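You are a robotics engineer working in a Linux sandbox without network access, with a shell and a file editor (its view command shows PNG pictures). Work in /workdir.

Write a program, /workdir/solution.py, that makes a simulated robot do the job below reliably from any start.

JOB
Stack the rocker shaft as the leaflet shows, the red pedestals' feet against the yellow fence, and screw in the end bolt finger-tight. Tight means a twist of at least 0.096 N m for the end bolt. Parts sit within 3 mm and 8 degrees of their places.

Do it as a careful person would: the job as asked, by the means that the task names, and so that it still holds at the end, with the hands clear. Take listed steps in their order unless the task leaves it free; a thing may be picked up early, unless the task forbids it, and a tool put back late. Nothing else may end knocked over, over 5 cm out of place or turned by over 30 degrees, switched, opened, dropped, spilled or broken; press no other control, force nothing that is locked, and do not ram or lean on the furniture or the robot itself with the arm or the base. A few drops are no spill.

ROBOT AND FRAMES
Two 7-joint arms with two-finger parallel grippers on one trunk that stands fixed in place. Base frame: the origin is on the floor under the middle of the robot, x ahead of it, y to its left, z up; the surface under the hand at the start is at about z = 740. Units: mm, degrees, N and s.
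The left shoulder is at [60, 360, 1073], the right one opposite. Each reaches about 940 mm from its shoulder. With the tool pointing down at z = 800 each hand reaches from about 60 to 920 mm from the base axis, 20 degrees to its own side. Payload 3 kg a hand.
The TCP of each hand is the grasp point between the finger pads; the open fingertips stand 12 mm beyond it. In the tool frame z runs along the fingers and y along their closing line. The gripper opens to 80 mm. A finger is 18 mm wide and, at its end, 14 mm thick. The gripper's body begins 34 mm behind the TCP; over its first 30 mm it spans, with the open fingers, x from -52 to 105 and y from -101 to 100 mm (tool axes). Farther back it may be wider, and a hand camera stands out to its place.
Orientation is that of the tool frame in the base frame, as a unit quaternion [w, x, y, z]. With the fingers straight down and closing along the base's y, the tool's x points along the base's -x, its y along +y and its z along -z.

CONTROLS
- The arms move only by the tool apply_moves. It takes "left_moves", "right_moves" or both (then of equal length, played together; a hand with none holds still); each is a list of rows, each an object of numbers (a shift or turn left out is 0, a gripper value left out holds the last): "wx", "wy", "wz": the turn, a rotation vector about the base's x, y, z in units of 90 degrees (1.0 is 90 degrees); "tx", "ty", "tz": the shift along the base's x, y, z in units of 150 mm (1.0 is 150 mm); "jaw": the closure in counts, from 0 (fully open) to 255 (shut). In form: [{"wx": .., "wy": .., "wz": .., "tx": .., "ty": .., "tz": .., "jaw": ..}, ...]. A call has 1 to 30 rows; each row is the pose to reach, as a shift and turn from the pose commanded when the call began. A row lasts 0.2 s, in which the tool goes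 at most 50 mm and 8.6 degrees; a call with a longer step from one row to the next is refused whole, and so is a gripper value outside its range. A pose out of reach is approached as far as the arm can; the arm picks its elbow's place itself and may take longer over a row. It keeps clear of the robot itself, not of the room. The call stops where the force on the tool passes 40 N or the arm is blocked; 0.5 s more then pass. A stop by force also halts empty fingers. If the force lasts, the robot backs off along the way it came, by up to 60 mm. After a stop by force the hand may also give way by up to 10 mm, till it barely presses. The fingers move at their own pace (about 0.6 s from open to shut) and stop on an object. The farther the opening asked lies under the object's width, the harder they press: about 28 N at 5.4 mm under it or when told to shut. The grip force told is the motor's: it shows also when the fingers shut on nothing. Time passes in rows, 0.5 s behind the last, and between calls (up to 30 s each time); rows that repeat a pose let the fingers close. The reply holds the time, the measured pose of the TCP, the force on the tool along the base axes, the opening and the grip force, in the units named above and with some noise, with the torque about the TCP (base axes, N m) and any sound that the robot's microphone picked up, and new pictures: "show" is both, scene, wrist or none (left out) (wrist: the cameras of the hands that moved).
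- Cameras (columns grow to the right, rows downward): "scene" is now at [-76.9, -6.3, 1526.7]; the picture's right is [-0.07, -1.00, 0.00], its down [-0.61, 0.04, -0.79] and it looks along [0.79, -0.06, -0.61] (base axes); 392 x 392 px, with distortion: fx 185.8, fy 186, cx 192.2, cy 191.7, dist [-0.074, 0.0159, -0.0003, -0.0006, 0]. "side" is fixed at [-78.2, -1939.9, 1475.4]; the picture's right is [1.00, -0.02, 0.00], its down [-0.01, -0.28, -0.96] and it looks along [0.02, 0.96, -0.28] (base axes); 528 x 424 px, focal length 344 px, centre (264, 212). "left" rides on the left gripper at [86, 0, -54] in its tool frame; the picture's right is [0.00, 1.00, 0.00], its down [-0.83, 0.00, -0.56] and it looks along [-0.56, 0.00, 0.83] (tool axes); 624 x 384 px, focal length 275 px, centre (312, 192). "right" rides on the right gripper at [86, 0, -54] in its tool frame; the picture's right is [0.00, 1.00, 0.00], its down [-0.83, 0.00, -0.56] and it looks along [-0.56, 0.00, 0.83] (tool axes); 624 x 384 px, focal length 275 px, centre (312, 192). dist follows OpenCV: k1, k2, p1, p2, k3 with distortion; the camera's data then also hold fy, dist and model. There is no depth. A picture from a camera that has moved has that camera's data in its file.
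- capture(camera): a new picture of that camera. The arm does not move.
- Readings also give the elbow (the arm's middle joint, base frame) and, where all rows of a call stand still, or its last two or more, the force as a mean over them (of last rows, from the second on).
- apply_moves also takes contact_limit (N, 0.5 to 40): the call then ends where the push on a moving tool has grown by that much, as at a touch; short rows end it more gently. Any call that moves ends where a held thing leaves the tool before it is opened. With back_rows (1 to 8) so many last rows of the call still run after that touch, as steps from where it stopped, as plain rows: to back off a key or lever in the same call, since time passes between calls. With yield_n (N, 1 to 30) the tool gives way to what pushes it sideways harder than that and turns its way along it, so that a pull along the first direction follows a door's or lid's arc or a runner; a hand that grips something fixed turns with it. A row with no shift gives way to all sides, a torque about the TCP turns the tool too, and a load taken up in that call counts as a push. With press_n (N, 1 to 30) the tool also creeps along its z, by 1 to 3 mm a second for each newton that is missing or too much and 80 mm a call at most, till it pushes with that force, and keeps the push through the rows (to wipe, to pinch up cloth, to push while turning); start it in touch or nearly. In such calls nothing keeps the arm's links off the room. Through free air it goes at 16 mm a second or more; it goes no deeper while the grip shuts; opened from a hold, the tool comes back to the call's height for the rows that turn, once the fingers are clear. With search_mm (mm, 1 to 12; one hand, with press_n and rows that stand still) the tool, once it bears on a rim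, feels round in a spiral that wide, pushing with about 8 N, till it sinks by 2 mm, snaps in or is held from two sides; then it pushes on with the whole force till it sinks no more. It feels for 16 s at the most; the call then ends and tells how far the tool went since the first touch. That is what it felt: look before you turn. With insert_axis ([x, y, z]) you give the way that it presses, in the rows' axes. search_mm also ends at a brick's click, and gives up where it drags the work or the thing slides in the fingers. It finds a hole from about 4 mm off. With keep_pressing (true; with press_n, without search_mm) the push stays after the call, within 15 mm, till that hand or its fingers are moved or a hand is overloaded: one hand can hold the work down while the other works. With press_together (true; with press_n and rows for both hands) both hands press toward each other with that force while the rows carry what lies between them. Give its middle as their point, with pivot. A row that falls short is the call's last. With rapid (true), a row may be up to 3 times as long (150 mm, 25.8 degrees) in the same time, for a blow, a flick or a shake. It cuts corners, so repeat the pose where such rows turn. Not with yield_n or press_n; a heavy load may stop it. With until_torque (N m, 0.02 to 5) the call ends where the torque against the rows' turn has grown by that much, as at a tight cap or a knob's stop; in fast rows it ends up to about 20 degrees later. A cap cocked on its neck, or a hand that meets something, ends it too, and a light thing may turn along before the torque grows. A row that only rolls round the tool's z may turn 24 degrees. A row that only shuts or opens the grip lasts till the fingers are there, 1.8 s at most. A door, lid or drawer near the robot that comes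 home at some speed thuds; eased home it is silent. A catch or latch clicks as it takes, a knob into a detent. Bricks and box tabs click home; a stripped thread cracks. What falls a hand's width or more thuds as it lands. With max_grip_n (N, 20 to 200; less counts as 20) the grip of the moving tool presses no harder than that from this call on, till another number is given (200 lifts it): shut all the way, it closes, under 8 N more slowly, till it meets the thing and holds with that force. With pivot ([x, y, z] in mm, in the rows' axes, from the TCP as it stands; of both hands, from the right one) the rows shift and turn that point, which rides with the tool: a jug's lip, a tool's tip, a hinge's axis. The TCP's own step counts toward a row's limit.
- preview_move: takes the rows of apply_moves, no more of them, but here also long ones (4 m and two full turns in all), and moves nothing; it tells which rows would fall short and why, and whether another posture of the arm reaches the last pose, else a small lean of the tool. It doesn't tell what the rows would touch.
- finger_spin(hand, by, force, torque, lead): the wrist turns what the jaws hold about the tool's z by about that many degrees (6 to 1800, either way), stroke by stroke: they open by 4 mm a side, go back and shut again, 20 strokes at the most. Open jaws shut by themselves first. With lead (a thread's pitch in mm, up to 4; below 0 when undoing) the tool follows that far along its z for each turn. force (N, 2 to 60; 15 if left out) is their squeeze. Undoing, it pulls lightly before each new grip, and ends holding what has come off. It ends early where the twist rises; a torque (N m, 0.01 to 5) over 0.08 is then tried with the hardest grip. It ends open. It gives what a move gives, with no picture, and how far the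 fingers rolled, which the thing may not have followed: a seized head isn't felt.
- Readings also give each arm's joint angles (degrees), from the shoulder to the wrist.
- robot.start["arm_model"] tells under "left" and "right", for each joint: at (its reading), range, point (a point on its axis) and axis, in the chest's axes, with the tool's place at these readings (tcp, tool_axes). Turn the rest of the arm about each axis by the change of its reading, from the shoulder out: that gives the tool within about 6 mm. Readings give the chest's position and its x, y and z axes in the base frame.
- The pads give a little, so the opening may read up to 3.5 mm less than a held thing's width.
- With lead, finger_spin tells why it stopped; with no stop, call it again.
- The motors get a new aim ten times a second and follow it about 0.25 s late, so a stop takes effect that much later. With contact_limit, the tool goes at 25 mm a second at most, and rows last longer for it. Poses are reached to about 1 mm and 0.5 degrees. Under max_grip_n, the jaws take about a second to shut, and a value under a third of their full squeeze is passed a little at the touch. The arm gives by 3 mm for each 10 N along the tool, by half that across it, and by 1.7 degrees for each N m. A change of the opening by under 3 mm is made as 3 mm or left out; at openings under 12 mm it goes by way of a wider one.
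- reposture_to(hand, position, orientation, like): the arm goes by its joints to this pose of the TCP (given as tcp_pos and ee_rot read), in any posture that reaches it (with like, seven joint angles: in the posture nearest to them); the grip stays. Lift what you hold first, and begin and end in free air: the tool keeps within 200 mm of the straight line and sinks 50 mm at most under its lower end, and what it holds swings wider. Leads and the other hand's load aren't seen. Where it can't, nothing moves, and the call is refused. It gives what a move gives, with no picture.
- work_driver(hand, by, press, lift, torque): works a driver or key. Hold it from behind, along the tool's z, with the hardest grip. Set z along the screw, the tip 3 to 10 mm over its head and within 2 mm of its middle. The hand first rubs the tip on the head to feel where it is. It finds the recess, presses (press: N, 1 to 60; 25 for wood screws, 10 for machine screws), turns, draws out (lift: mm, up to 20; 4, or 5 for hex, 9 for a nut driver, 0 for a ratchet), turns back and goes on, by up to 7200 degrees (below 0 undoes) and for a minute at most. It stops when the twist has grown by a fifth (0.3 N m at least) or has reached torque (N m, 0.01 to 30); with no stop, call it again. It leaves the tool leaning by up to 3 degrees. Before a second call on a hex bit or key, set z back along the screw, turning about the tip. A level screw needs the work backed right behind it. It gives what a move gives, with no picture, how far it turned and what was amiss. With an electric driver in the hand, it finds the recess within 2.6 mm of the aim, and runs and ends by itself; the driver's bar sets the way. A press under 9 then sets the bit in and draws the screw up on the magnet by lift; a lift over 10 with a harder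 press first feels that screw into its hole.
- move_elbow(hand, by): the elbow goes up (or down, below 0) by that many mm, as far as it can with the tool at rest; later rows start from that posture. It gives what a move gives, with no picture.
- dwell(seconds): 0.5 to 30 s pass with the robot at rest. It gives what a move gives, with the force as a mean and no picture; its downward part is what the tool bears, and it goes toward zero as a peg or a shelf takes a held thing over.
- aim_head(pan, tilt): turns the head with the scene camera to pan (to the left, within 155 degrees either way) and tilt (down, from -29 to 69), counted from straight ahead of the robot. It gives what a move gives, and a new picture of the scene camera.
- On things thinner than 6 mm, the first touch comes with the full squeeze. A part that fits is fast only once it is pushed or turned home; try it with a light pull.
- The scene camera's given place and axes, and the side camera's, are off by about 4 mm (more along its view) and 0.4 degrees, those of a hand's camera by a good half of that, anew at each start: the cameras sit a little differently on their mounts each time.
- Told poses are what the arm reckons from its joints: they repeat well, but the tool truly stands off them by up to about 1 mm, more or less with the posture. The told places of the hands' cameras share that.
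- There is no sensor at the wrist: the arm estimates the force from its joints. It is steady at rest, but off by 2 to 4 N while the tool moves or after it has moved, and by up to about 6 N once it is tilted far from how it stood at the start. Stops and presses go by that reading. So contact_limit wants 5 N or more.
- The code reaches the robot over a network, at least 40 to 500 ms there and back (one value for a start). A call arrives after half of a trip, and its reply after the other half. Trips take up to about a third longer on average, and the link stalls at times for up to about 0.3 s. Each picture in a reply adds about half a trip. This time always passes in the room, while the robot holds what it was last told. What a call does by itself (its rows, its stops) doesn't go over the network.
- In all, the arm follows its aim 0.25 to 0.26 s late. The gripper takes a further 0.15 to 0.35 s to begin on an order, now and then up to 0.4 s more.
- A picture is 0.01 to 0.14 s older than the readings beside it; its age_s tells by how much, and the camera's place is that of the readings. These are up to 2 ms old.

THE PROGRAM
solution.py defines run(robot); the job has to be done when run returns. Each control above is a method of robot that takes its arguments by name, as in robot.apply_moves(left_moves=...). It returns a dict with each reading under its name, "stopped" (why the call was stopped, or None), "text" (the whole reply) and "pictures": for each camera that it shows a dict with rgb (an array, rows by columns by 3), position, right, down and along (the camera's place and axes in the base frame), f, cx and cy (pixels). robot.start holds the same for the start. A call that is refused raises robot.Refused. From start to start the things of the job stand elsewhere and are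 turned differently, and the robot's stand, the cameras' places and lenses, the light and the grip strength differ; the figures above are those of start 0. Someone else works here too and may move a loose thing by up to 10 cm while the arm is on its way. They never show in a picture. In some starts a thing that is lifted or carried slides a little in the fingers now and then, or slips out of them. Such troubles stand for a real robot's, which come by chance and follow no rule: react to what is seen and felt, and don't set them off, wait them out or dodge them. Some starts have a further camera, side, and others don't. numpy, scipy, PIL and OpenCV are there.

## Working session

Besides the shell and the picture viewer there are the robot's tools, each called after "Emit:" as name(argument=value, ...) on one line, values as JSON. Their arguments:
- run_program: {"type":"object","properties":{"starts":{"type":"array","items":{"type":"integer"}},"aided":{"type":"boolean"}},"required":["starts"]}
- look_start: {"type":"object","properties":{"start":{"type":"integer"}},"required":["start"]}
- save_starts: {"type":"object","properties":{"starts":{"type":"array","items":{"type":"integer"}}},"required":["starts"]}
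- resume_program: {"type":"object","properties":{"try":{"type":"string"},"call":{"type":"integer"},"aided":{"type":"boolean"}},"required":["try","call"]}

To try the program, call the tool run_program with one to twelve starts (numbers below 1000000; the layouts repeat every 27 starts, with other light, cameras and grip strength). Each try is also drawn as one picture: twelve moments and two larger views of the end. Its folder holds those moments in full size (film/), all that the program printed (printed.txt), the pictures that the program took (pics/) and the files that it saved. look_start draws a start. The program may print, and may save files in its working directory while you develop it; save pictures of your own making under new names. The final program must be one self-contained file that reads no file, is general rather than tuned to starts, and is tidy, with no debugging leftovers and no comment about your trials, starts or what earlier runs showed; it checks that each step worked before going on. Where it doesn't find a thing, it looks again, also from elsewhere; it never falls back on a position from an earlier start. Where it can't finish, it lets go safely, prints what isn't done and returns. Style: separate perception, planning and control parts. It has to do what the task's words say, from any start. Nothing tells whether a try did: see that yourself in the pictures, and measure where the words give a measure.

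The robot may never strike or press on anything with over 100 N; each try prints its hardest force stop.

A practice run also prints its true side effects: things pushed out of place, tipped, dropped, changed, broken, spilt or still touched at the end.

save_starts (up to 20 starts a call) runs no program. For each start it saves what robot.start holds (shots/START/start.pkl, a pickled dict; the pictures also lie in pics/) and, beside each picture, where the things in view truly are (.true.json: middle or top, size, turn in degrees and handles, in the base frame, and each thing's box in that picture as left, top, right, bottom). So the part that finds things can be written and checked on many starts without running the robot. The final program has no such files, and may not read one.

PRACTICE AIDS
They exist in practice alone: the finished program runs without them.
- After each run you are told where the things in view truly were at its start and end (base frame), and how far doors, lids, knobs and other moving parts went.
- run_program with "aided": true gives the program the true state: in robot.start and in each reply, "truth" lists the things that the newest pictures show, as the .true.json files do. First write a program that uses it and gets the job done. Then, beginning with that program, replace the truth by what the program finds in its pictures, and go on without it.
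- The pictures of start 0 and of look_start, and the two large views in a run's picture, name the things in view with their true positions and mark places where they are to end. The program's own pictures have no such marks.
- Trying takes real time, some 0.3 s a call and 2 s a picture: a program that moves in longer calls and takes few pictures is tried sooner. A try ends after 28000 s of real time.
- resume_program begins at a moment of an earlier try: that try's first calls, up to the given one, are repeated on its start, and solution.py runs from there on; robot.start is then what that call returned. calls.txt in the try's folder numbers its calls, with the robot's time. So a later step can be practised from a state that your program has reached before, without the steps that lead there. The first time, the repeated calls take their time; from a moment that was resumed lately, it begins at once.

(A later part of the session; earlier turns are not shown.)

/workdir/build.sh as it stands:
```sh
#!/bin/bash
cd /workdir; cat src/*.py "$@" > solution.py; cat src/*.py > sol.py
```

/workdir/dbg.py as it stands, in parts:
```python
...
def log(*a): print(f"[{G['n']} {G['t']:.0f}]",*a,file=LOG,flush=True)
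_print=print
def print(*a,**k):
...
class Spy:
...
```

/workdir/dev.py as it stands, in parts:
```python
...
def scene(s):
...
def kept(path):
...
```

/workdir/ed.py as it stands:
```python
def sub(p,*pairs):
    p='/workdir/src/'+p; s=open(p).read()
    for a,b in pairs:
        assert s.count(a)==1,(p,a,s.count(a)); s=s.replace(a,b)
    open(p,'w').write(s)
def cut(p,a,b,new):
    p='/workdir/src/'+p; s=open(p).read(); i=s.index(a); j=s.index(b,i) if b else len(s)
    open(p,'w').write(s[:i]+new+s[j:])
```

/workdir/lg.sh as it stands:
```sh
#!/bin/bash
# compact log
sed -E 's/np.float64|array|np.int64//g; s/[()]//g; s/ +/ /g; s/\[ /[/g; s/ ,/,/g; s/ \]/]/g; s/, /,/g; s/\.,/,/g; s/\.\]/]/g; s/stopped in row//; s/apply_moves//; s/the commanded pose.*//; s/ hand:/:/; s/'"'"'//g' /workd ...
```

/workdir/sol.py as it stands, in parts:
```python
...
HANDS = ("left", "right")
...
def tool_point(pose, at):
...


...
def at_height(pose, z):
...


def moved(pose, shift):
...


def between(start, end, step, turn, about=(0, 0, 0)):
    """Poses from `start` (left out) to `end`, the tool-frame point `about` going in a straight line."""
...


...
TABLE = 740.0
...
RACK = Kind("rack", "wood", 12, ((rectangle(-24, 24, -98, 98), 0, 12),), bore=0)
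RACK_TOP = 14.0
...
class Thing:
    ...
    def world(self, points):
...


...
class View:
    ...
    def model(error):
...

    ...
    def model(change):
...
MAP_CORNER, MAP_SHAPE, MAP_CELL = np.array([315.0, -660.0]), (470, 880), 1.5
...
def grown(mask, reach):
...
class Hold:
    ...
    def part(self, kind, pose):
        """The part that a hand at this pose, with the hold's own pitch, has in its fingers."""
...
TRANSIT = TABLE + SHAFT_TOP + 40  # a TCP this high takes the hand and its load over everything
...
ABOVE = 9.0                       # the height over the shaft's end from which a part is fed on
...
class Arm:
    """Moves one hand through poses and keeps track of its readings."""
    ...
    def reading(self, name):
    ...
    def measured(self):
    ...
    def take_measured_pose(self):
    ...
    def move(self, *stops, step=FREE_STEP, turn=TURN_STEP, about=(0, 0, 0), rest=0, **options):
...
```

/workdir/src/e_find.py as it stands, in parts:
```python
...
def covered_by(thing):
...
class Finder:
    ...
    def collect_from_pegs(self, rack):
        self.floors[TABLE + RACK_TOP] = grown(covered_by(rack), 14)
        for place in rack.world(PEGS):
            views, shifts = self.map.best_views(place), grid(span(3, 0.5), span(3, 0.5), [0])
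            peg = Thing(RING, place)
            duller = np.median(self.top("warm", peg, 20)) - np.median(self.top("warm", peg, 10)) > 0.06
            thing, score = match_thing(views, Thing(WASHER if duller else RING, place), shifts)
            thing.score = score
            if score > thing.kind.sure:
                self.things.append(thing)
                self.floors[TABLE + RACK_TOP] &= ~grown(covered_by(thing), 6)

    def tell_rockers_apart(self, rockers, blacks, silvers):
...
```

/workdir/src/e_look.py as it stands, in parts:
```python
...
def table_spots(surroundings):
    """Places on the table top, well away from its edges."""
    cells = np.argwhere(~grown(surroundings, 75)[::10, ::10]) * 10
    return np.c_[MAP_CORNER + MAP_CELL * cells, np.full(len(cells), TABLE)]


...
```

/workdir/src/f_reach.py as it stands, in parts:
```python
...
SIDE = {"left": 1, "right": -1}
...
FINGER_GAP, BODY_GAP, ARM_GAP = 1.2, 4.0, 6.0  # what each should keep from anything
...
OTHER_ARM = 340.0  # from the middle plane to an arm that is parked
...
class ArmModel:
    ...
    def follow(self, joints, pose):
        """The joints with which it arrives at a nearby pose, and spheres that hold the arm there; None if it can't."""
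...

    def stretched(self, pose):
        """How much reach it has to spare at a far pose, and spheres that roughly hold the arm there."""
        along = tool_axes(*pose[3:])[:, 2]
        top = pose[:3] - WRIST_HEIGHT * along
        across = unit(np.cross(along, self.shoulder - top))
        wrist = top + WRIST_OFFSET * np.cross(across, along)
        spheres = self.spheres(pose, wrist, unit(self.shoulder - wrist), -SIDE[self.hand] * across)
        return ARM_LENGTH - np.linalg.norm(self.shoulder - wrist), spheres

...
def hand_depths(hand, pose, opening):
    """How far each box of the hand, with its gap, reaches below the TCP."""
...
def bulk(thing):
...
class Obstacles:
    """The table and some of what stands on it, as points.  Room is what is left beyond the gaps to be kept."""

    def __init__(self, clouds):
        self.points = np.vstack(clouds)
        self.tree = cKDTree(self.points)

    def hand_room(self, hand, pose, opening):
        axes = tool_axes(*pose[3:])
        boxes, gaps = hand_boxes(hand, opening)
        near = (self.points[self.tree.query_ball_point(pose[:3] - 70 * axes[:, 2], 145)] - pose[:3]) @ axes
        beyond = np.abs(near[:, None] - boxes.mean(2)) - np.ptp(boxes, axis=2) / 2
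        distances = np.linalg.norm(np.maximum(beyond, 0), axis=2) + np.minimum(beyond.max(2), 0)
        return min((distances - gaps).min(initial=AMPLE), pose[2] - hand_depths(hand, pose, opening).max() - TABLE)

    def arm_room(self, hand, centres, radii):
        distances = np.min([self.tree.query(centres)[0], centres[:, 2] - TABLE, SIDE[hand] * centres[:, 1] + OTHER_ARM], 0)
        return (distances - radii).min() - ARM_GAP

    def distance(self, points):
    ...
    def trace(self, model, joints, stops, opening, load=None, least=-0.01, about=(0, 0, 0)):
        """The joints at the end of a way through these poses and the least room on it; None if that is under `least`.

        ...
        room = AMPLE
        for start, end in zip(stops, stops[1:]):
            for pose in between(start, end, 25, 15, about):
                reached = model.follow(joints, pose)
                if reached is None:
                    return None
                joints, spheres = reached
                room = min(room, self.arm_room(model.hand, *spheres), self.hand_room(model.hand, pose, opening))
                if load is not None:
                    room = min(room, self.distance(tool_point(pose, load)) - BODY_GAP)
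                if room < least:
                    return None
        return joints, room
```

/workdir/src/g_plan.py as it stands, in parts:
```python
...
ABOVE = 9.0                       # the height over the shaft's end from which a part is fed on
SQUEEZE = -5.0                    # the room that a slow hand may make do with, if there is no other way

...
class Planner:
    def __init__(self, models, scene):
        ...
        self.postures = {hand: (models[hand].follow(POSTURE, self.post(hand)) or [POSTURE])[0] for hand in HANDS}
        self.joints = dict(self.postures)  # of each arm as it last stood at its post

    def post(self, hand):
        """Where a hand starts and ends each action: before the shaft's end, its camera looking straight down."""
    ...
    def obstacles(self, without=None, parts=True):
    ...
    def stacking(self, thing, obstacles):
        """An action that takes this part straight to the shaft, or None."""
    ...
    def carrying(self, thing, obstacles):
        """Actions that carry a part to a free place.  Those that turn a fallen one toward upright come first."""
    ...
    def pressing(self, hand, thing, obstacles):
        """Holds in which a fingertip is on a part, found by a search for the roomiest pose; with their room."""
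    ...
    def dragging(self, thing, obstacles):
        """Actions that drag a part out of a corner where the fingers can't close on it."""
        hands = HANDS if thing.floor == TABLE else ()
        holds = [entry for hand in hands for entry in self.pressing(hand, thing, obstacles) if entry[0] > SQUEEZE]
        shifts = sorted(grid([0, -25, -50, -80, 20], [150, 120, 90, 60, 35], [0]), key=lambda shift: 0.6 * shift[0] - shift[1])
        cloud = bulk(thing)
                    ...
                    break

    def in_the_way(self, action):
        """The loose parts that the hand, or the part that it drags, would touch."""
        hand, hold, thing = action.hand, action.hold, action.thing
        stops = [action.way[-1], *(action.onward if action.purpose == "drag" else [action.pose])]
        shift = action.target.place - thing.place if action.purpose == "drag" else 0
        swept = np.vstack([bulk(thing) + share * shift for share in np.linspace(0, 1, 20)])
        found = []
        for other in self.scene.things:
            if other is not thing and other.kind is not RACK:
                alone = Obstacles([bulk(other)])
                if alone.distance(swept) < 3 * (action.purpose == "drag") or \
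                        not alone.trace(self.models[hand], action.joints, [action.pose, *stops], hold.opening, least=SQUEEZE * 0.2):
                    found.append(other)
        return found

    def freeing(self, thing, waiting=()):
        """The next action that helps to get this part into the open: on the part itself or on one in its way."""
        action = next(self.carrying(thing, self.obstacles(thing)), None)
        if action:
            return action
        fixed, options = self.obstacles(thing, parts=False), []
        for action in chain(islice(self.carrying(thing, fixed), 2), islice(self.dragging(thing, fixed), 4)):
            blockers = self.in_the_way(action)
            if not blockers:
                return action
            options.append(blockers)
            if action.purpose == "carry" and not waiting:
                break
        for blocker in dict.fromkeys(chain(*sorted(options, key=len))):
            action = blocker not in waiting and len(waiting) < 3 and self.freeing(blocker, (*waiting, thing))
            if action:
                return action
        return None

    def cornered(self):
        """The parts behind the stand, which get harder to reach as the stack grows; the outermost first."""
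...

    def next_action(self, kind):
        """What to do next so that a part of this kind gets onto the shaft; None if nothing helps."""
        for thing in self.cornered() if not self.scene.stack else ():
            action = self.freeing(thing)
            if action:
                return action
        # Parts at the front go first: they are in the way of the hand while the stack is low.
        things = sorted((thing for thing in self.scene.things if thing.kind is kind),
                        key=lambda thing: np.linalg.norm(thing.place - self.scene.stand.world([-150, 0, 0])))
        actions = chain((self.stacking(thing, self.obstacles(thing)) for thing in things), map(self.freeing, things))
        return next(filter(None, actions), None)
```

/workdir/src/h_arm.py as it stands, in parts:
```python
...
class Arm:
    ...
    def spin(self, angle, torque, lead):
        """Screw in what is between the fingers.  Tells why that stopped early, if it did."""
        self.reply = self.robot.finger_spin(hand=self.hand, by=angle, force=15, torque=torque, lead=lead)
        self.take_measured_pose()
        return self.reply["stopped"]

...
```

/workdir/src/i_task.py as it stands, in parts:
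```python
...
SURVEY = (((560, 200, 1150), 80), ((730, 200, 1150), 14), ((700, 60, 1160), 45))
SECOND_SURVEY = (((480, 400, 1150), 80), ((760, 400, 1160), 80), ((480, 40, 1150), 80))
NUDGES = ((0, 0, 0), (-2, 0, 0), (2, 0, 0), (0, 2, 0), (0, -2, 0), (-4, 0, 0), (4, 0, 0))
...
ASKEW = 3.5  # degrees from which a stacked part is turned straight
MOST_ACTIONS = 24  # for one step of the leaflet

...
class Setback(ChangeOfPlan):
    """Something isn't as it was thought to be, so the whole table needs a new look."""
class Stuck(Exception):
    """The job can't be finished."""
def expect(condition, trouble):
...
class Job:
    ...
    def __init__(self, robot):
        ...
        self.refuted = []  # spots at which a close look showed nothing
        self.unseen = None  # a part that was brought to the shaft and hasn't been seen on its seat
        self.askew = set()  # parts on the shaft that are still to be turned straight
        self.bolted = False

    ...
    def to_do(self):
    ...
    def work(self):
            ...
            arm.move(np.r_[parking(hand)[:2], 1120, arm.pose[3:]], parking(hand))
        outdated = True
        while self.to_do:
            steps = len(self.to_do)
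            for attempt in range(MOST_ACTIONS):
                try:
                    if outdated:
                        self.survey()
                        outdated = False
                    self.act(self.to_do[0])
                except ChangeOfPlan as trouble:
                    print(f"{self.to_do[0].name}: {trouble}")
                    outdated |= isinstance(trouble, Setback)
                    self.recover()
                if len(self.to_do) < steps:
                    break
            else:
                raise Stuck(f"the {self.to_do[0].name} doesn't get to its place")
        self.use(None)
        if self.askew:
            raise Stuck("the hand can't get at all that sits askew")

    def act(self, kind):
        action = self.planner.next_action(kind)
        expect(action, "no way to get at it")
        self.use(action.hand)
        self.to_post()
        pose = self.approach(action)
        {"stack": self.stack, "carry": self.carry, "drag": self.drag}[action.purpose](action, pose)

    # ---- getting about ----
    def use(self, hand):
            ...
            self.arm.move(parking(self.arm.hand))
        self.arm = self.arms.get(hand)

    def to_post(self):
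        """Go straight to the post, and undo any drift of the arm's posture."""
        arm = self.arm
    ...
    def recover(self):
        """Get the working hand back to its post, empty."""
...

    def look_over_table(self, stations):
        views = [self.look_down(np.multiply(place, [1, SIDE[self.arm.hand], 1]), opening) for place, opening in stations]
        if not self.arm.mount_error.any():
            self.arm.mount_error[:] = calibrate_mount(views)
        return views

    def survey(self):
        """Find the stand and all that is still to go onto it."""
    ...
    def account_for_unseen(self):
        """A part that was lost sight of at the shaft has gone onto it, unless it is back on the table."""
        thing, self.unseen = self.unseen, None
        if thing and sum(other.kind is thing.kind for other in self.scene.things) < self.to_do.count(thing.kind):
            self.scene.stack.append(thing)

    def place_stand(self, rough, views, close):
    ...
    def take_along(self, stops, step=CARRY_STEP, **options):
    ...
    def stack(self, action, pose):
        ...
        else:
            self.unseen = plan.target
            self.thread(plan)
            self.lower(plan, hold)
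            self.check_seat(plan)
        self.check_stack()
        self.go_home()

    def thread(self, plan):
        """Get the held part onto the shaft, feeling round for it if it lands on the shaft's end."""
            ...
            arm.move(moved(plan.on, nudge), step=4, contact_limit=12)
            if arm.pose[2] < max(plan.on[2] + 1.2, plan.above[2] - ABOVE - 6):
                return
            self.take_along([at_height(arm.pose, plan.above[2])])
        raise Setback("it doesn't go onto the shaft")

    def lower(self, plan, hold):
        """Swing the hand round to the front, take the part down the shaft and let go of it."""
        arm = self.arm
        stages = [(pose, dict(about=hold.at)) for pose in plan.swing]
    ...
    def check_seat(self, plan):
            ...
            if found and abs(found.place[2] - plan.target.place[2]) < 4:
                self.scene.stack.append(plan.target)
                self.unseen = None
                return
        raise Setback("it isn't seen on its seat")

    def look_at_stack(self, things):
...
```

```bash
cd /workdir; cp -r src src_bak030; cat > p1.py <<'EOF'
from ed import *
# --- reach: obstacles without walls, way states
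sub('f_reach.py',
('''    def stretched(self, pose):''','''    def along(self, joints, stops, about=(0, 0, 0)):
        """The poses of a way through these stops, each with what `follow` tells of it.  It ends where the arm fails."""
        for start, end in zip(stops, stops[1:]):
            for pose in between(start, end, 25, 15, about):
                reached = self.follow(joints, pose)
                yield pose, reached
                if reached is None:
                    return
                joints = reached[0]

    def stretched(self, pose):'''),
('''    """The table and some of what stands on it, as points.  Room is what is left beyond the gaps to be kept."""

    def __init__(self, clouds):
        self.points = np.vstack(clouds)
        self.tree = cKDTree(self.points)
''','''    """Things as points, with the table and the other arm.  Room is what is left beyond the gaps to be kept."""

    def __init__(self, clouds, table=TABLE, other_arm=OTHER_ARM):
        self.points, self.table, self.other_arm = np.vstack(clouds), table, other_arm
        self.tree = cKDTree(self.points)
'''),
('hand_depths(hand, pose, opening).max() - TABLE)','hand_depths(hand, pose, opening).max() - self.table)'),
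('centres[:, 2] - TABLE, SIDE[hand] * centres[:, 1] + OTHER_ARM]','centres[:, 2] - self.table, SIDE[hand] * centres[:, 1] + self.other_arm]'),
('''        for start, end in zip(stops, stops[1:]):
            for pose in between(start, end, 25, 15, about):
                reached = model.follow(joints, pose)
                if reached is None:
                    return None
                joints, spheres = reached
                room = min(room, self.arm_room(model.hand, *spheres), self.hand_room(model.hand, pose, opening))
                if load is not None:
                    room = min(room, self.distance(tool_point(pose, load)) - BODY_GAP)
                if room < least:
                    return None
''','''        for pose, reached in model.along(joints, stops, about):
            if reached is None:
                return None
            joints, spheres = reached
            room = min(room, self.arm_room(model.hand, *spheres), self.hand_room(model.hand, pose, opening))
            if load is not None:
                room = min(room, self.distance(tool_point(pose, load)) - BODY_GAP)
            if room < least:
                return None
'''))
cut('g_plan.py','    def in_the_way','    def cornered','''    def in_the_way(self, action):
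        """The loose parts that the hand, or the part that it drags, would touch."""
        hand, thing, dragged = action.hand, action.thing, action.purpose == "drag"
        stops = [action.pose, action.way[-1], *(action.onward if dragged else [action.pose])]
        states = [(pose, reached[1]) for pose, reached in self.models[hand].along(action.joints, stops) if reached]
        swept = np.vstack([bulk(thing) + share * dragged * (action.target.place - thing.place) for share in np.linspace(0, 1, 20)])

        def touched(other):
            alone = Obstacles([bulk(other)], table=-np.inf, other_arm=np.inf)
            return alone.distance(swept) < 3 * dragged or any(
                min(alone.hand_room(hand, pose, action.hold.opening), alone.arm_room(hand, *spheres)) < -1 for pose, spheres in states)

        return [other for other in self.scene.things if other is not thing and other.kind is not RACK and touched(other)]

    def freeing(self, thing, tried):
        """The next action that helps to get this part into the open: on the part itself or on one in its way.

        The list `tried` collects the parts that have been thought of."""
        if thing in tried or len(tried) >= MOST_TRIED:
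            return None
        tried.append(thing)
        action = next(self.carrying(thing, self.obstacles(thing)), None)
        if action:
            return action
        fixed, options = self.obstacles(thing, parts=False), []
        for action in chain(islice(self.carrying(thing, fixed), 2), islice(self.dragging(thing, fixed), 4)):
            blockers = self.in_the_way(action)
            if not blockers:
                return action
            options.append(blockers)
            if action.purpose == "carry" and len(tried) == 1:
                break
        return next(filter(None, (self.freeing(blocker, tried) for blocker in chain(*sorted(options, key=len)))), None)

''')
cut('g_plan.py','    def next_action',None,'''    def next_action(self, kind):
        """What to do next so that a part of this kind gets onto the shaft; None if nothing helps."""
        # Parts at the front go first: they are in the way of the hand while the stack is low.
        things = sorted((thing for thing in self.scene.things if thing.kind is kind),
                        key=lambda thing: np.linalg.norm(thing.place - self.scene.stand.world([-150, 0, 0])))
        actions = chain((self.freeing(thing, []) for thing in self.cornered() if not self.scene.stack),
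                        (self.stacking(thing, self.obstacles(thing)) for thing in things),
                        (self.freeing(thing, []) for thing in things))
        return next(filter(None, actions), None)
''')
sub('g_plan.py',
('SQUEEZE = -5.0 ','MOST_TRIED = 5                    # parts that are thought of moving, to get at one\nSQUEEZE = -5.0 '),
('''        self.joints = dict(self.postures)  # of each arm as it last stood at its post
''','''        self.joints = dict(self.postures)  # of each arm as it last stood at its post
        self.pressings = {}                # what the slow search for a way to press on a part has found
'''),
('''        hands = HANDS if thing.floor == TABLE else ()
        holds = [entry for hand in hands for entry in self.pressing(hand, thing, obstacles) if entry[0] > SQUEEZE]
''','''        case = thing, len(self.scene.stack), *thing.place.round(), round(thing.yaw)
        if case not in self.pressings:
            self.pressings[case] = [entry for hand in HANDS if thing.floor == TABLE for entry in self.pressing(hand, thing, obstacles)]
        holds = [entry for entry in self.pressings[case] if entry[0] > SQUEEZE]
'''))
sub('e_look.py',('''    cells = np.argwhere(~grown(surroundings, 75)[::10, ::10]) * 10
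    return np.c_[MAP_CORNER + MAP_CELL * cells, np.full(len(cells), TABLE)]''','''    beyond = np.pad(surroundings[10:], ((10, 0), (0, 0)), constant_values=True)  # the map begins at about the near edge
    cells = np.argwhere(~grown(beyond, 75)[::10, ::10]) * 10
    return np.c_[MAP_CORNER + MAP_CELL * cells, np.full(len(cells), TABLE)]'''))
EOF
python3 p1.py; cat t20.py; cat t34.py; cat t36.py
```

```text
# offline dry run of the planner
from dev import *
from sol import *
import sol, time, sys
from multiprocessing import Pool
BOLTS={4:([457,-131],-70,109),15:([515,-263],21,109),6:([549,-460],0,180),9:([552,-334],0,180)}
def setup(s):
    sc=scene(s); st=start(s); m={h:ArmModel(st,h) for h in HANDS}; P=Planner(m,sc); ob=P.obstacles()
    for t in sc.things:
        if t.kind is BOLT and s in BOLTS: p,y,tl=BOLTS[s]; b=resting(BOLT,np.r_[p,740.],y,tl); t.place,t.yaw,t.tilt,t.spin=b.place,b.yaw,b.tilt,0
    return P
def one(s):
    t0=time.time(); P=setup(s); sc=P.scene; o=[]; n=0
    for kind in (*STACK,BOLT):
        while True:
            a=P.next_action(kind); n+=1
            if a is None or n>45: return f'{s} FAIL {kind.name} {[(t.place-sc.stand.place).round() for t in sc.things if t.kind is kind]} '+' '.join(o)+f' t={time.time()-t0:.0f}'
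            sc.things.remove(a.thing); k=a.thing.kind.name.split()[-1][:2]
            if a.purpose=='stack':
                th=P.threading(a.hand,kind,a.hold); sc.stack.append(th.target)
                fall=tool_point(th.release,a.hold.at)[2]-th.target.world(a.hold.point)[2]
                if V: o.append(f'{k}{a.hand[0]}{a.hold.pitch:.0f}{"s" if th.swing else ""}/{fall:.0f}')
                break
            if a.target.upright: a.target=resting(a.target.kind,a.target.spot*[1,1,0]+[0,0,740],a.target.yaw)
            sc.things.append(a.target)
            o.append(f'[{a.purpose[0]}{k}{a.hand[0]}'+(f' {(a.thing.place-sc.stand.place)[:2].round()} r{a.room:.0f}' if a.purpose=='drag' else f'{a.pose[4]:.0f}'+(f'>{a.target.tilt}' if a.thing.tilt else ''))+']')
    return f'{s} ok '+''.join(o)+f' t={time.time()-t0:.0f}'
V=0
if __name__=='__main__':
  with Pool(2) as p:
    for l in p.imap(one,list(map(int,sys.argv[1:])) or range(27)): print(l,flush=True)
from t20 import *
s=int(sys.argv[1]); P=setup(s); sc=P.scene
save('lay',draw(sc,1.0))
for t in P.cornered():
    print('cornered',t.kind.name,(t.place-sc.stand.place).round())
    fixed=P.obstacles(t,parts=False)
    H=sorted([e for h in HANDS for e in P.pressing(h,t,fixed)],key=lambda e:-e[0])
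    for room,h,hold in H[:4]:
        pose=hold.pose(t,MIDDLE_YAW[h]); m=P.models[h]
        print(round(room,1),h,pose,hold.opening,'reach',round(m.stretched(pose)[0],1),why(fixed,h,pose,hold.opening))
        least=max(min(room-3,0),SQUEEZE)
        a=P.visit('drag',h,t,hold,fixed,least); print('   visit',bool(a))
        if not a:
            hover=moved(pose,HOVER*UP)
            for way in P.ways_up(h,hover):
                j=P.joints[h]; w=way[::-1]+[pose]; msg='ok'
                for i,(p,q) in enumerate(zip(w,w[1:])):
                    for x in between(p,q,25,15):
                        r=m.follow(j,x)
                        if r is None or min(fixed.arm_room(h,*r[1]),fixed.hand_room(h,x,hold.opening))<least: msg=f'seg{i}/{len(w)-1} {x} '+why(fixed,h,x,hold.opening,m,j); break
                        j=r[0]
                    if msg!='ok': break
                print('      ',msg)
# thorough search for pressing poses, true clearances
from t20 import *
from scipy.optimize import differential_evolution
names='f0 f1 f2 F0 F1 F2 body plug cam brk hdl'.split()
def parts(P,ob,h,pose,op):
    axes=tool_axes(*pose[3:]); boxes,gaps=hand_boxes(h,op)
    near=(ob.points[ob.tree.query_ball_point(pose[:3]-70*axes[:,2],160)]-pose[:3])@axes
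    beyond=np.abs(near[:,None]-boxes.mean(2))-np.ptp(boxes,axis=2)/2
    d=(np.linalg.norm(np.maximum(beyond,0),axis=2)+np.minimum(beyond.max(2),0)).min(0,initial=40)
    tb=pose[2]-hand_depths(h,pose,op)+gaps-TABLE
    reach,sp=P.models[h].stretched(pose)
    r={n:v for n,v in zip(names,d)}; r.update({'t'+n:v for n,v in zip(names[6:],tb[6:])}); r['reach']=reach+2; r['arm']=ob.arm_room(h,*sp)+ARM_GAP
    return r
s=int(sys.argv[1]); P=setup(s); sc=P.scene
for t in P.cornered():
    ob=P.obstacles(t,parts=False)
    print('== layout',s,t.kind.name,(t.place-sc.stand.place).round(),round(t.yaw))
    res=[]
    for h in HANDS:
      for point in pressing_points(t,[0,SIDE[h],0])[:2]:
        def f(x,full=False):
            hold=pressing_hold(t,point,*x); pose=hold.pose(t,MIDDLE_YAW[h])
            r=parts(P,ob,h,pose,hold.opening)
            return r if full else -min(r.values())
        rng=np.random.default_rng(0)
        X=np.c_[rng.uniform(-180,180,1500),rng.uniform(-75,45,1500),rng.uniform(-55,55,1500),rng.choice([0,80],1500)]
        v=np.array([f(x) for x in X]); tried=[]
        for x in X[np.argsort(v)]:
            if len(tried)>=8: break
            if any(np.abs(x-o).max()<30 for o in tried): continue
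            tried.append(x)
            for k in (10,4):
                x=minimize(f,x,method='Nelder-Mead',options=dict(initial_simplex=x+np.r_[np.zeros((1,4)),np.eye(4)*k],maxfev=150)).x
            res.append((-f(x),h,x.round(),point.round(),{k:round(u) for k,u in f(x,True).items() if u<-f(x)+4}))
    res.sort(key=lambda r:-r[0]); shown=[]
    for r in res:
        if len(shown)<5 and not any(r[1]==o[1] and np.abs(r[2]-o[2])[:3].max()<15 for o in shown): shown.append(r); print('  %.1f'%r[0],*r[1:])
```

```bash
cd /workdir; ./build.sh; ./lg.sh 030_start21 | grep -E "PRINT|ACTION|SURVEY" | cut -c1-220 | head -60
```

```text
[15 57] SURVEY#1 True 20 [709.7 -100. 740] 0.1 {left: [710.1,-99.9,1020.7],right: [709.4,-100,1021.5]} [end bolt,[581.5,-290,754],0.0]
[15 57] ACTION 0 black rocker drag,left,silver rocker,[805.5,-71.1,768.5,89.9,-39.4,-12.4],room 10,open 0,[791.5,-71,740],0.0 78s
[32 141] ACTION 0 black rocker carry,left,black rocker,[772,39.5,753.5,-78,0,0],room 28,open 38,[510,165,740],0.0 44s
[47 211] ACTION 0 black rocker drag,left,silver rocker,[832.4,-56.8,789.1,-127,-0,30.7],room 14,open 80,[791.4,76.8,740],0.0 32s
[58 274] ACTION 0 black rocker stack,right,black rocker,[608.3,131.7,753.5,-3,0,0],room 30,open 80,None 37s
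[87 382] ACTION 1 red pedestal stack,right,red pedestal,[780.5,-251.9,758,177,0,0],room 29,open 51,None 1s
[113 444] ACTION 2 silver rocker stack,left,silver rocker,[530.1,-65.8,755.1,-91.5,-15,0],room 30,open 80,None 1s
[158 554] ACTION 3 blue spring stack,right,blue spring,[839.2,-297.3,755.1,195,-15,0],room 30,open 34,None 2s
[186 622] ACTION 4 silver rocker stack,left,silver rocker,[682.2,116.9,755.1,-181.5,-15,0],room 30,open 80,None 1s
[220 703] ACTION 5 red pedestal stack,right,red pedestal,[710.1,-347.4,758,157.5,0,0],room 30,open 51,None 0s
[248 772] ACTION 6 black rocker stack,right,black rocker,[517.3,163.9,753.5,224.8,0,0],room 30,open 80,None 0s
[259 796] PRINT black rocker: it slipped out of the fingers
[275 839] SURVEY#51 True 14 [709.7 -100. 740] 0.1 {left: [710.1,-99.9,1020.7],right: [709.4,-100,1021.5]} [end bolt,[581,-290.5,754],0.0]
[275 839] ACTION 6 black rocker stack,right,black rocker,[483.3,123.6,753.5,135,0,0],room 30,open 80,None 0s
[306 921] ACTION 7 copper ring stack,right,copper ring,[522,-146,772,120,0,0],room 30,open 36,None 1s
[328 973] PRINT copper ring: it isnt seen on its seat
[344 1016] SURVEY#63 True 13 [709.7 -100. 740] 0.1 {left: [710.1,-99.9,1020.7],right: [709.4,-100,1021.5]} [end bolt,[581,-290,754],0.0]
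[344 1016] ACTION 7 copper ring stack,right,copper ring,[521,-146,767.2,120,0,0],room 30,open 36,None 1s
[356 1059] PRINT copper ring: the fingers didnt close on it
[372 1106] SURVEY#66 True 13 [709.7 -100. 740] 0.1 {left: [710.1,-99.9,1020.7],right: [709.4,-100,1021.5]} [end bolt,[581,-290,754],0.0]
[372 1106] ACTION 7 copper ring stack,right,copper ring,[547.5,-188.3,772,120,0,0],room 30,open 36,None 1s
[396 1179] PRINT copper ring: it isnt seen on its seat
[412 1222] SURVEY#72 False 12 [709.7 -100. 740] 0.1 {left: [710.1,-99.9,1020.7],right: [709.4,-100,1021.5]} [end bolt,[581,-290,754],0.0]
[419 1258] SURVEY#73 False 12 [709.7 -100. 740] 0.1 {left: [710.1,-99.9,1020.7],right: [709.4,-100,1021.5]} [end bolt,[581,-290,754],0.0]
[419 1258] ACTION 8 brass banjo stack,right,brass banjo,[791,-486,753.5,-6,0,0],room 30,open 40,None 0s
[432 1306] PRINT brass banjo: it has slid in the fingers
[445 1334] ACTION 8 brass banjo stack,right,brass banjo,[434,-195.2,753.5,190.3,0,0],room 30,open 40,None 0s
[464 1378] PRINT brass banjo: it isnt seen on its seat
[477 1416] SURVEY#83 False 11 [709.7 -100. 740] 0.1 {left: [710.1,-99.9,1020.7],right: [709.4,-100,1021.5]} []
[484 1463] SURVEY#84 True 12 [709.7 -100. 740] 0.1 {left: [710.1,-99.9,1020.7],right: [709.4,-100,1021.5]} [end bolt,[580.5,-290.5,754],0.0]
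[484 1463] ACTION 8 brass banjo carry,right,brass banjo,[570,-197.5,767.5,125,0,0],room 30,open 40,[450,-225,740],0.0 1s
[490 1490] PRINT brass banjo: the brass banjo isnt where it was
[503 1531] SURVEY#86 False 11 [709.7 -100. 740] 0.1 {left: [710.1,-99.9,1020.7],right: [709.4,-100,1021.5]} []
[510 1583] SURVEY#87 False 11 [709.7 -100. 740] 0.1 {left: [710.1,-99.9,1020.7],right: [709.4,-100,1021.5]} [end bolt,[580.5,-290,754],0.0]
[510 1583] ACTION 8 brass banjo stack,right,brass banjo,[522,-146.5,767.5,168,0,0],room 30,open 40,None 0s
[516 1608] PRINT brass banjo: the brass banjo isnt where it was
[529 1650] SURVEY#89 False 11 [709.7 -100. 740] 0.1 {left: [710.1,-99.9,1020.7],right: [709.4,-100,1021.5]} []
[536 1704] SURVEY#90 True 12 [709.7 -100. 740] 0.1 {left: [710.1,-99.9,1020.7],right: [709.4,-100,1021.5]} [end bolt,[581,-290,754],0.0]
[536 1704] ACTION 8 brass banjo carry,left,brass banjo,[531.5,-126.5,767.5,-94,0,0],room 30,open 40,[510,165,740],0.0 1s
[543 1746] PRINT brass banjo: the brass banjo isnt where it was
[556 1791] SURVEY#92 False 11 [709.7 -100. 740] 0.1 {left: [710.1,-99.9,1020.7],right: [709.4,-100,1021.5]} []
[563 1844] SURVEY#93 False 11 [709.7 -100. 740] 0.1 {left: [710.1,-99.9,1020.7],right: [709.4,-100,1021.5]} []
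[563 1844] ACTION 8 brass banjo carry,right,brass banjo,[594.5,-275.5,767.5,68.5,0,0],room 30,open 40,[435,-195,740],0.0 1s
[570 1893] PRINT brass banjo: the brass banjo isnt where it was
[586 1940] SURVEY#95 False 11 [709.7 -100. 740] 0.1 {left: [710.1,-99.9,1020.7],right: [709.4,-100,1021.5]} [end bolt,[581,-290,754],0.0]
[593 1984] SURVEY#96 False 10 [709.7 -100. 740] 0.1 {left: [710.1,-99.9,1020.7],right: [709.4,-100,1021.5]} [end bolt,[580.5,-290,754],0.0]
[593 1984] ACTION 8 brass banjo None 0s
[593 1984] PRINT brass banjo: no way to get at it
[609 2049] SURVEY#97 False 11 [709.7 -100. 740] 0.1 {left: [710.1,-99.9,1020.7],right: [709.4,-100,1021.5]} [end bolt,[581,-290,754],0.0]
[616 2093] SURVEY#98 True 12 [709.7 -100. 740] 0.1 {left: [710.1,-99.9,1020.7],right: [709.4,-100,1021.5]} [end bolt,[580.5,-290.5,754],0.0]
[616 2093] ACTION 8 brass banjo None 5s
[616 2093] PRINT brass banjo: no way to get at it
[632 2166] SURVEY#99 False 11 [709.7 -100. 740] 0.1 {left: [710.1,-99.9,1020.7],right: [709.4,-100,1021.5]} [end bolt,[580.5,-290,754],0.0]
[639 2208] SURVEY#100 False 10 [709.7 -100. 740] 0.1 {left: [710.1,-99.9,1020.7],right: [709.4,-100,1021.5]} [end bolt,[580.5,-290,754],0.0]
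[639 2208] ACTION 8 brass banjo None 0s
[639 2208] PRINT brass banjo: no way to get at it
[655 2274] SURVEY#101 False 11 [709.7 -100. 740] 0.1 {left: [710.1,-99.9,1020.7],right: [709.4,-100,1021.5]} [end bolt,[581.5,-289.5,754],0.0]
[662 2318] SURVEY#102 True 12 [709.7 -100. 740] 0.1 {left: [710.1,-99.9,1020.7],right: [709.4,-100,1021.5]} [end bolt,[580,-290,754],0.0]
[662 2318] ACTION 8 brass banjo None 5s
[662 2318] PRINT brass banjo: no way to get at it
```

```bash
cd /workdir; cat > p2.py <<'EOF'
from ed import *
sub('e_find.py',
('''            if score > thing.kind.sure:
                self.things.append(thing)
                self.floors[TABLE + RACK_TOP] &= ~grown(covered_by(thing), 6)
''','''            if score > thing.kind.sure:
                self.things.append(thing)
            self.floors[TABLE + RACK_TOP] &= ~grown(covered_by(peg), 3 + 5 * (thing in self.things))  # a bare peg looks like a ring
'''))
sub('h_arm.py',
('''        self.reply = self.robot.finger_spin(hand=self.hand, by=angle, force=15, torque=torque, lead=lead)
''','''        wrist = self.joints[6]
        self.reply = self.robot.finger_spin(hand=self.hand, by=angle, force=15, torque=torque, lead=lead)
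        self.pose = self.pose + [0, 0, 0, SIDE[self.hand] * (self.joints[6] - wrist), 0, 0]
'''))
sub('i_task.py',
('((480, 400, 1150), 80), ((760, 400, 1160), 80), ((480, 40, 1150), 80)','((560, 400, 1150), 80), ((760, 400, 1160), 80), ((500, 40, 1150), 80)'),
('MOST_ACTIONS = 24  # for one step of the leaflet','MOST_ACTIONS, MOST_SURVEYS = 24, 8  # for one step of the leaflet\nMOST_DOUBTS = 3  # parts in a row that may be hidden on their seats'),
('''        self.unseen = None  # a part that was brought to the shaft and hasn't been seen on its seat
''','''        self.unseen = None  # a part that got lost over the shaft's end
        self.doubts = 0     # how many parts in a row haven't been seen on their seats
'''))
cut('i_task.py','        outdated = True\n','    def act(','''        outdated = True
        while self.to_do:
            outdated = self.do_step(outdated)
        self.use(None)
        if self.askew:
            raise Stuck("the hand can't get at all that sits askew")

    def do_step(self, outdated):
        """Fit the next part.  Is told, and tells, whether the table needs a new look."""
        (kind, *later), surveys = self.to_do, 0
        for _ in range(MOST_ACTIONS):
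            try:
                if outdated and surveys == MOST_SURVEYS:
                    break
                if outdated:
                    surveys += 1
                    self.survey()
                    outdated = False
                else:
                    self.act(kind)
            except ChangeOfPlan as trouble:
                print(f"{kind.name}: {trouble}")
                outdated |= isinstance(trouble, Setback)
                self.recover()
            if self.to_do == later:
                return outdated
        raise Stuck(f"the {kind.name} doesn't get to its place")

''')
sub('i_task.py',
('''    def look_over_table(self, stations):
''','''    def look_over_table(self, stations):
        if self.planner:
            self.to_post()
'''),
('''        thing, self.unseen = self.unseen, None
        if thing and sum(other.kind is thing.kind for other in self.scene.things) < self.to_do.count(thing.kind):
            self.scene.stack.append(thing)
''','''        thing = self.unseen
        if thing and sum(other.kind is thing.kind for other in self.scene.things) < self.to_do.count(thing.kind):
            self.scene.stack.append(thing)
            self.unseen = None
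'''),
('''            self.unseen = plan.target
            self.thread(plan)
            self.lower(plan, hold)
''','''            self.thread(plan)
            self.scene.stack.append(plan.target)
            self.lower(plan, hold)
'''),
('''        arm = self.arm
        self.take_along([at_height(plan.above, TRANSIT), plan.above])
        for nudge in NUDGES:
''','''        arm, self.unseen = self.arm, plan.target
        self.take_along([at_height(plan.above, TRANSIT), plan.above])
        for nudge in NUDGES:
'''),
('''plan.above[2] - ABOVE - 6):
                return
            self.take_along([at_height(arm.pose, plan.above[2])])
        raise Setback("it doesn't go onto the shaft")
''','''plan.above[2] - ABOVE - 6):
                break
            self.take_along([at_height(arm.pose, plan.above[2])])
        else:
            nudge = None
        self.unseen = None
        expect(nudge, "it doesn't go onto the shaft")
'''),
('''                self.scene.stack.append(plan.target)
                self.unseen = None
                return
        raise Setback("it isn't seen on its seat")
''','''                self.doubts = 0
                return
        self.doubts += 1
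        if self.doubts > MOST_DOUBTS:
            raise Stuck("the last parts aren't seen on their seats")
'''))
EOF
python3 p2.py; ./build.sh; ./lg.sh 030_start24 | cut -c1-200 | head -40; cat runs/030_start24/calls.txt | sed -n 14,40p | cut -c1-160;  ./lg.sh 030_start4 | cut -c1-200 | tail -32
```

```text
[15 57] SURVEY#1 True 20 [760. -50.2 740] 0.0 {left: [759.9,-50,1021.3],right: [760,-50.4,1021.9]} [end bolt,[699,-375,740],0.0]
[15 57] ACTION 0 black rocker carry,right,red pedestal,[750.7,-200.8,755.5,102,0,0],room 30,open 56,[510,-165,740],0.0 39s
[21 99] table#2 red pedestal 1 s0.83 [759.8,-199.9,740],-168,0.0 moved [0.8 -0.9 0] err [0.5,-0.6,0],0.1,0
[22 102] table#3 red pedestal 2 s0.83 [759.6,-199.5,740],-167,0.0 moved [-0.2 0.4 0] err [0.2,-0.2,0],0.5,0
[29 120] stop  5 [502. -164.9 755.5] [0. 0. 1.6] 42.7  8 right: the force on the tool changed by as much as was asked; the commanded 
[32 124] table#4 red pedestal 1 s0.84 [510.8,-165.5,740],-180,0.0 moved [0.8 -0.5 0] err [0.3,-0.5,0],-0.2,0
[34 131] ACTION 0 black rocker carry,right,red pedestal,[836.3,-181.9,755.4,175.5,-12,0],room 4,open 56,[525,-255,740],0.0 31s
[36 173] table#5 red pedestal 1 s0.82 [837.5,-189.5,740],86,0.0 moved [0.5 1. 0] err [0.2,-0.1,0],0.8,0
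[37 176] table#6 red pedestal 2 s0.83 [837.8,-188.8,740],86,0.0 moved [0.3 0.7 0] err [0.5,0.7,0],0.6,0
[47 198] table#7 red pedestal 1 s0.83 [525.4,-255.7,740],90,0.0 moved [0.4 -0.7 0] err [0.5,-0.2,0],1.4,0
[52 211] ACTION 0 black rocker drag,right,blue spring,[869.9,-23.1,807.9,134,19.4,-45],room -3,open 80,[802,-205,740],0.0 30s
[54 251] stop  10 [870.7 -24.9 958.1] [0.4 -0.6 0] 79.8  3 right: the force on the tool changed by as much as was asked; the commanded 
[54 251] PRINT black rocker: the hand touched something
[55 253] stop  10 [870.3 -25.2 958.5] [1.7 0.5 0] 79.8  1 right: the force on the tool changed by as much as was asked; the commanded 
[55 253] PRINT on the way back: the way back is blocked
[56 255] stop  10 [869.9 -25.8 959.6] [0.6 -3. 0.5] 79.8  1 right: the force on the tool changed by as much as was asked; the commanded 
[56 255] PRINT on the way back: the way back is blocked
[57 257] stop  10 [869.5 -25.7 960.1] [3.2 -1.8 1.1] 79.8  1 right: the force on the tool changed by as much as was asked; the commanded 
[57 257] PRINT on the way back: the way back is blocked
[58 259] stop  10 [869. -26.4 960.7] [4. -0.6 0.9] 79.8  1 right: the force on the tool changed by as much as was asked; the commanded 
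[58 259] PRINT on the way back: the way back is blocked
[59 262] stop  10 [867.4 -30.4 965.3] [0.8 0. 0.4] 79.8  1 right: the force on the tool changed by as much as was asked; the commanded 
[59 262] PRINT on the way back: the way back is blocked
[60 264] stop  10 [866.2 -34.8 969.1] [1. -3.2 0] 79.8  1 right: the force on the tool changed by as much as was asked; the commanded 
[60 264] PRINT on the way back: the way back is blocked
[61 266] stop  10 [865.9 -36.3 969.8] [1.9 -2.7 0.4] 79.8  1 right: the force on the tool changed by as much as was asked; the commanded 
[61 266] PRINT on the way back: the way back is blocked
[62 268] stop  10 [865.6 -36.2 969.9] [-1. -1.6 -1.2] 79.8  1 right: the force on the tool changed by as much as was asked; the commanded 
[62 268] PRINT on the way back: the way back is blocked
[62 268] PRINT Stopped because the hand doesnt get free. Not done: fit the black rocker,fit the red pedestal,fit the silver rocker,fit the blue spring,fit the silver rocker,fit the red pedestal,fit th
[62 268] cpu 136.097533 rss 337
14 54.8 s apply_moves
15 56.9 s apply_moves
16 88.3 s apply_moves
17 89.5 s apply_moves
18 91.8 s reposture_to
19 93.0 s apply_moves
20 96.8 s apply_moves
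21 98.9 s apply_moves
22 102.5 s apply_moves
23 104.5 s apply_moves
24 106.5 s apply_moves
25 108.5 s apply_moves
26 110.1 s apply_moves
27 113.4 s apply_moves
28 117.3 s apply_moves
29 120.1 s apply_moves
30 121.4 s apply_moves
31 123.0 s apply_moves
32 124.5 s apply_moves
33 126.8 s apply_moves
34 131.0 s apply_moves
35 162.8 s apply_moves
36 172.6 s apply_moves
37 176.2 s apply_moves
38 178.1 s apply_moves
39 180.2 s apply_moves
40 182.1 s apply_moves
[731 1906] stop finger_spin None [660.8 99.4 1040.9] [-0.9 -2.9 0.3] 26.6 the twist at the wrist rose to the torque asked for
[733 1913] Traceback most recent call last:
 File "solution.py",line 1698,in work
 self.actself.to_do[0]
 ~~~~~~~~^^^^^^^^^^^^^^^
 File "solution.py",line 1717,in act
 {"stack": self.stack,"carry": self.carry,"drag": self.drag}[action.purpose]action,pose
 ~~~~~~~~~~~~~~~~~~~~~~~~~~~~~~~~~~~~~~~~~~~~~~~~~~~~~~~~~~~~~~~~~~~~~~~~~~~~~^^^^^^^^^^^^^^
 File "solution.py",line 1949,in stack
 self.go_home
 ~~~~~~~~~~~~^^
 File "solution.py",line 1742,in go_home
 expectarm.move*way[:2],step=step,**cautionroom and arm.move*way[2:],step=step,"the way back is blocked"
 ~~~~~~^^^^^^^^^^^^^^^^^^^^^^^^^^^^^^^^^^^^^^^^^^^^^^^^^^^^^^^^^^^^^^^^^^^^^^^^^^^^^^^^^^^^^^^^^^^^^^^^^^^^^^^^^^^^^
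 File "solution.py",line 1656,in expect
 raise Setbacktrouble
<run_path>.Setback: the way back is blocked

During handling of the above exception,another exception occurred:

Traceback most recent call last:
 File "solution.py",line 2148,in run
 try: _runSpyrobot
 ~~~~^^^^^^^^^^^^
 File "solution.py",line 2073,in run
 job.work
 ~~~~~~~~^^
 File "solution.py",line 1700,in work
 printf"{self.to_do[0].name}: {trouble}"
 ~~~~~~~~~~^^^
IndexError: list index out of range
```

```bash
cd /workdir; cat >> dbg.py <<'EOF'
_tr=Obstacles.trace
def tr(*a,**k):
    if time.process_time()>2400: raise RuntimeError('cpu watchdog')
    return _tr(*a,**k)
Obstacles.trace=tr
_pl=Arm.play
def pl(self,poses,*a,**k):
    ok=_pl(self,poses,*a,**k)
    if not ok and not self.reply['stopped']: log('  MISS',self.hand,poses[-1],self.pose,self.joints)
    return ok
Arm.play=pl
EOF
cat > x_24.py <<'EOF'
def run(robot):
    r=Spy(robot); a=Arm(r,'right'); a.pose[3]=134; a.take_measured_pose()
    def st(tag,ok): _print(tag,ok,a.measured()[0],a.reading('wrist_force'),a.reading('ft_torque'),a.joints)
    st('start',1); p0=a.pose.copy()
    for k in range(1,7):
        ok=a.move(moved(p0,[-0.1*k,0.2*k,-10*k]),step=5,rest=2); st('down',ok)
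        if np.linalg.norm(a.reading('wrist_force'))>15: break
    a.move(p0,step=5,rest=2); st('back',1)
    for lim in (10,15,20):
        ok=a.move(moved(p0,[-.6,1.2,-60]),contact_limit=lim); st(('dn',lim),ok)
        ok=a.move(p0,contact_limit=lim); st(('up',lim),ok)
    robot.aim_head(pan=0,tilt=35)
EOF
./build.sh dbg.py x_24.py; cat t40.py; ls runs/030_start24 runs/030_start24/film
```

```text
from t20 import *
P=setup(24); sc=P.scene; h='right'; m=P.models[h]
t=[t for t in P.cornered()][-1]; print(t.kind.name,t.place)
ob=P.obstacles(t,parts=False)
pose=np.array([869.9,-23.1,807.9,134,19.4,-45]); hover=moved(pose,HOVER*UP)
for way in P.ways_up(h,hover):
    if ob.trace(m,P.joints[h],way[::-1],80,least=-5): break
way=way[::-1]+[pose]; print(np.array(way)); j=P.joints[h]
for p,q in zip(way,way[1:]):
    for x in between(p,q,25,15):
        r=m.follow(j,x); j=r[0]; tcp,ax,Pt,L=m.frames(j)
        J=np.vstack([np.cross(L,tcp-Pt).T/1000,L.T]); F=np.linalg.pinv(J.T)[:3]
        if x[0]>800: print(x.round(),j.round(),'gain %.1f'%np.linalg.norm(F,2),why(ob,h,x,80,m,j).split(' j')[0])
runs/030_start24:
001_survey.pkl
002_table.pkl
003_table.pkl
004_table.pkl
005_table.pkl
006_table.pkl
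007_table.pkl
calls.txt
film
film.png
log.txt
pics
printed.txt
solution.py

runs/030_start24/film:
00_0s.png
01_15s.png
02_32s.png
03_43s.png
04_88s.png
05_102s.png
06_108s.png
07_124s.png
08_173s.png
09_194s.png
10_245s.png
11_268s.png
```

Emit:
resume_program(try="030_start24", call=54, aided=true)

```text
start 24: the program ran to its end; ended at 276 s after 14 calls; force stops 0; side effects: none; picture: runs/031_start24/film.png
truly, at the start (base frame, mm): exhaust rocker middle [633.0, 186.0, 747.0], turned -3.0 degrees; rocker pedestal middle [751.0, -201.0, 749.0], turned 102.0 degrees; intake rocker middle [584.0, 41.0, 747.0], turned 16.0 degrees; spacer spring middle [852.0, -56.0, 750.0], turned 128.0 degrees; intake rocker middle [700.0, 162.0, 747.0], turned -92.0 degrees; rocker pedestal middle [746.0, -317.0, 749.0], turned -72.0 degrees; exhaust rocker middle [678.0, 47.0, 747.0], turned -73.0 degrees; copper ring middle [655.0, -175.0, 766.0], turned -86.0 degrees; oil feed banjo middle [632.0, -77.0, 745.0], turned 28.0 degrees; copper ring middle [655.0, -225.0, 766.0], turned -95.0 degrees; exhaust rocker middle [783.0, 61.0, 747.0], turned -59.0 degrees; rocker pedestal middle [838.0, -181.0, 749.0], turned -5.0 degrees; intake rocker middle [773.0, 216.0, 747.0], turned -106.0 degrees; spacer spring middle [553.0, -90.0, 750.0], turned 87.0 degrees; intake rocker middle [862.0, 83.0, 747.0], turned 99.0 degrees; rocker pedestal middle [863.0, -280.0, 749.0], turned -24.0 degrees
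truly, at the end (base frame, mm): exhaust rocker middle [633.0, 186.0, 747.0], turned -3.0 degrees; rocker pedestal middle [502.0, -165.0, 749.0], turned 90.0 degrees; intake rocker middle [584.0, 41.0, 747.0], turned 16.0 degrees; spacer spring middle [852.0, -56.0, 750.0], turned 128.0 degrees; intake rocker middle [700.0, 162.0, 747.0], turned -92.0 degrees; rocker pedestal middle [746.0, -317.0, 749.0], turned -72.0 degrees; exhaust rocker middle [678.0, 47.0, 747.0], turned -73.0 degrees; copper ring middle [655.0, -175.0, 766.0], turned -86.0 degrees; oil feed banjo middle [632.0, -77.0, 745.0], turned 28.0 degrees; copper ring middle [655.0, -225.0, 766.0], turned -95.0 degrees; exhaust rocker middle [783.0, 61.0, 747.0], turned -59.0 degrees; rocker pedestal middle [525.0, -247.0, 749.0], turned -1.0 degrees; intake rocker middle [773.0, 216.0, 747.0], turned -106.0 degrees; spacer spring middle [553.0, -90.0, 750.0], turned 87.0 degrees; intake rocker middle [862.0, 83.0, 747.0], turned 99.0 degrees; rocker pedestal middle [863.0, -280.0, 749.0], turned -24.0 degrees
start 1 [870.6 -24.8 957.8 133.6  19.9 -44.8] [ 0.4 -0.6  0. ] [-0.   0.3 -0.1] [  -7.4   74.6   56.2   50.7  -14.2   41.9 -130.8]
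down True [870.5 -25.3 950.3 133.3  20.6 -44. ] [ 6.4 -0.3  4.3] [-0.3  0.7  0.2] [  -6.8   75.4   56.    49.3  -14.1   43.1 -131. ]
down True [870.3 -25.  941.  133.2  20.8 -43.9] [ 6.5 -0.4  4.4] [-0.1  0.7  0.2] [  -6.5   76.2   55.9   49.   -14.    42.9 -131.4]
down True [870.4 -24.6 930.4 133.4  20.7 -44. ] [ 6.1 -1.1  5.1] [-0.2  0.8  0.3] [  -6.3   77.2   55.8   48.6  -14.    42.4 -132.1]
down True [870.1 -25.  921.7 133.3  21.  -43.7] [ 9.5 -0.9  5.4] [-0.2  1.1  0.4] [  -6.1   78.    55.6   48.1  -14.    42.4 -132.5]
down True [869.9 -24.6 911.  133.3  20.9 -43.6] [10.5 -0.5  5.6] [-0.3  1.2  0.4] [  -5.7   79.    55.5   47.4  -13.9   42.2 -133. ]
down True [870.2 -24.4 901.6 133.4  20.8 -43.9] [ 7.5 -1.4  4.9] [-0.1  0.9  0.3] [  -5.4   80.    55.5   46.9  -13.9   41.6 -133.9]
back 1 [870.9 -23.2 953.1 133.7  20.6 -44.9] [ 12.3   1.1 -10.2] [0.3 0.2 0.1] [  -6.9   75.3   56.2   49.7  -13.5   42.7 -131.9]
('dn', 10) False [870.4 -23.2 953.2 133.5  20.8 -44.2] [ 3.6  0.7 -1.8] [-0.   0.2 -0.1] [  -6.4   75.3   55.9   48.8  -13.4   43.6 -131.4]
('up', 10) False [870.8 -23.6 953.7 133.8  20.3 -44.4] [ 5.3  0.1 -3.7] [0.1 0.3 0. ] [  -6.6   75.1   55.8   49.2  -13.5   43.  -131.6]
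('dn', 15) False [870.8 -24.4 954.2 133.5  20.2 -44. ] [ 9.4  0.6 -1.2] [-0.   0.7  0.1] [  -6.5   74.8   55.4   49.4  -13.5   43.1 -130.8]
('up', 15) False [870.9 -23.5 954.9 133.6  20.6 -44.6] [11.6  4.2 -2.5] [-0.3  0.6 -0. ] [  -6.8   75.    55.9   49.5  -13.2   42.9 -131.6]
('dn', 20) False [870.5 -25.2 952.7 133.6  20.4 -43.8] [-0.3 -0.7 -1.2] [ 0.1  0.1 -0.1] [  -6.5   75.    55.3   49.1  -13.3   43.4 -131.1]
('up', 20) True [871.9 -24.7 955.9 133.8  19.7 -45. ] [ 6.   0.5 -5.6] [0.1 0.2 0.1] [  -7.1   74.6   55.7   50.6  -13.3   41.6 -131.5]
```

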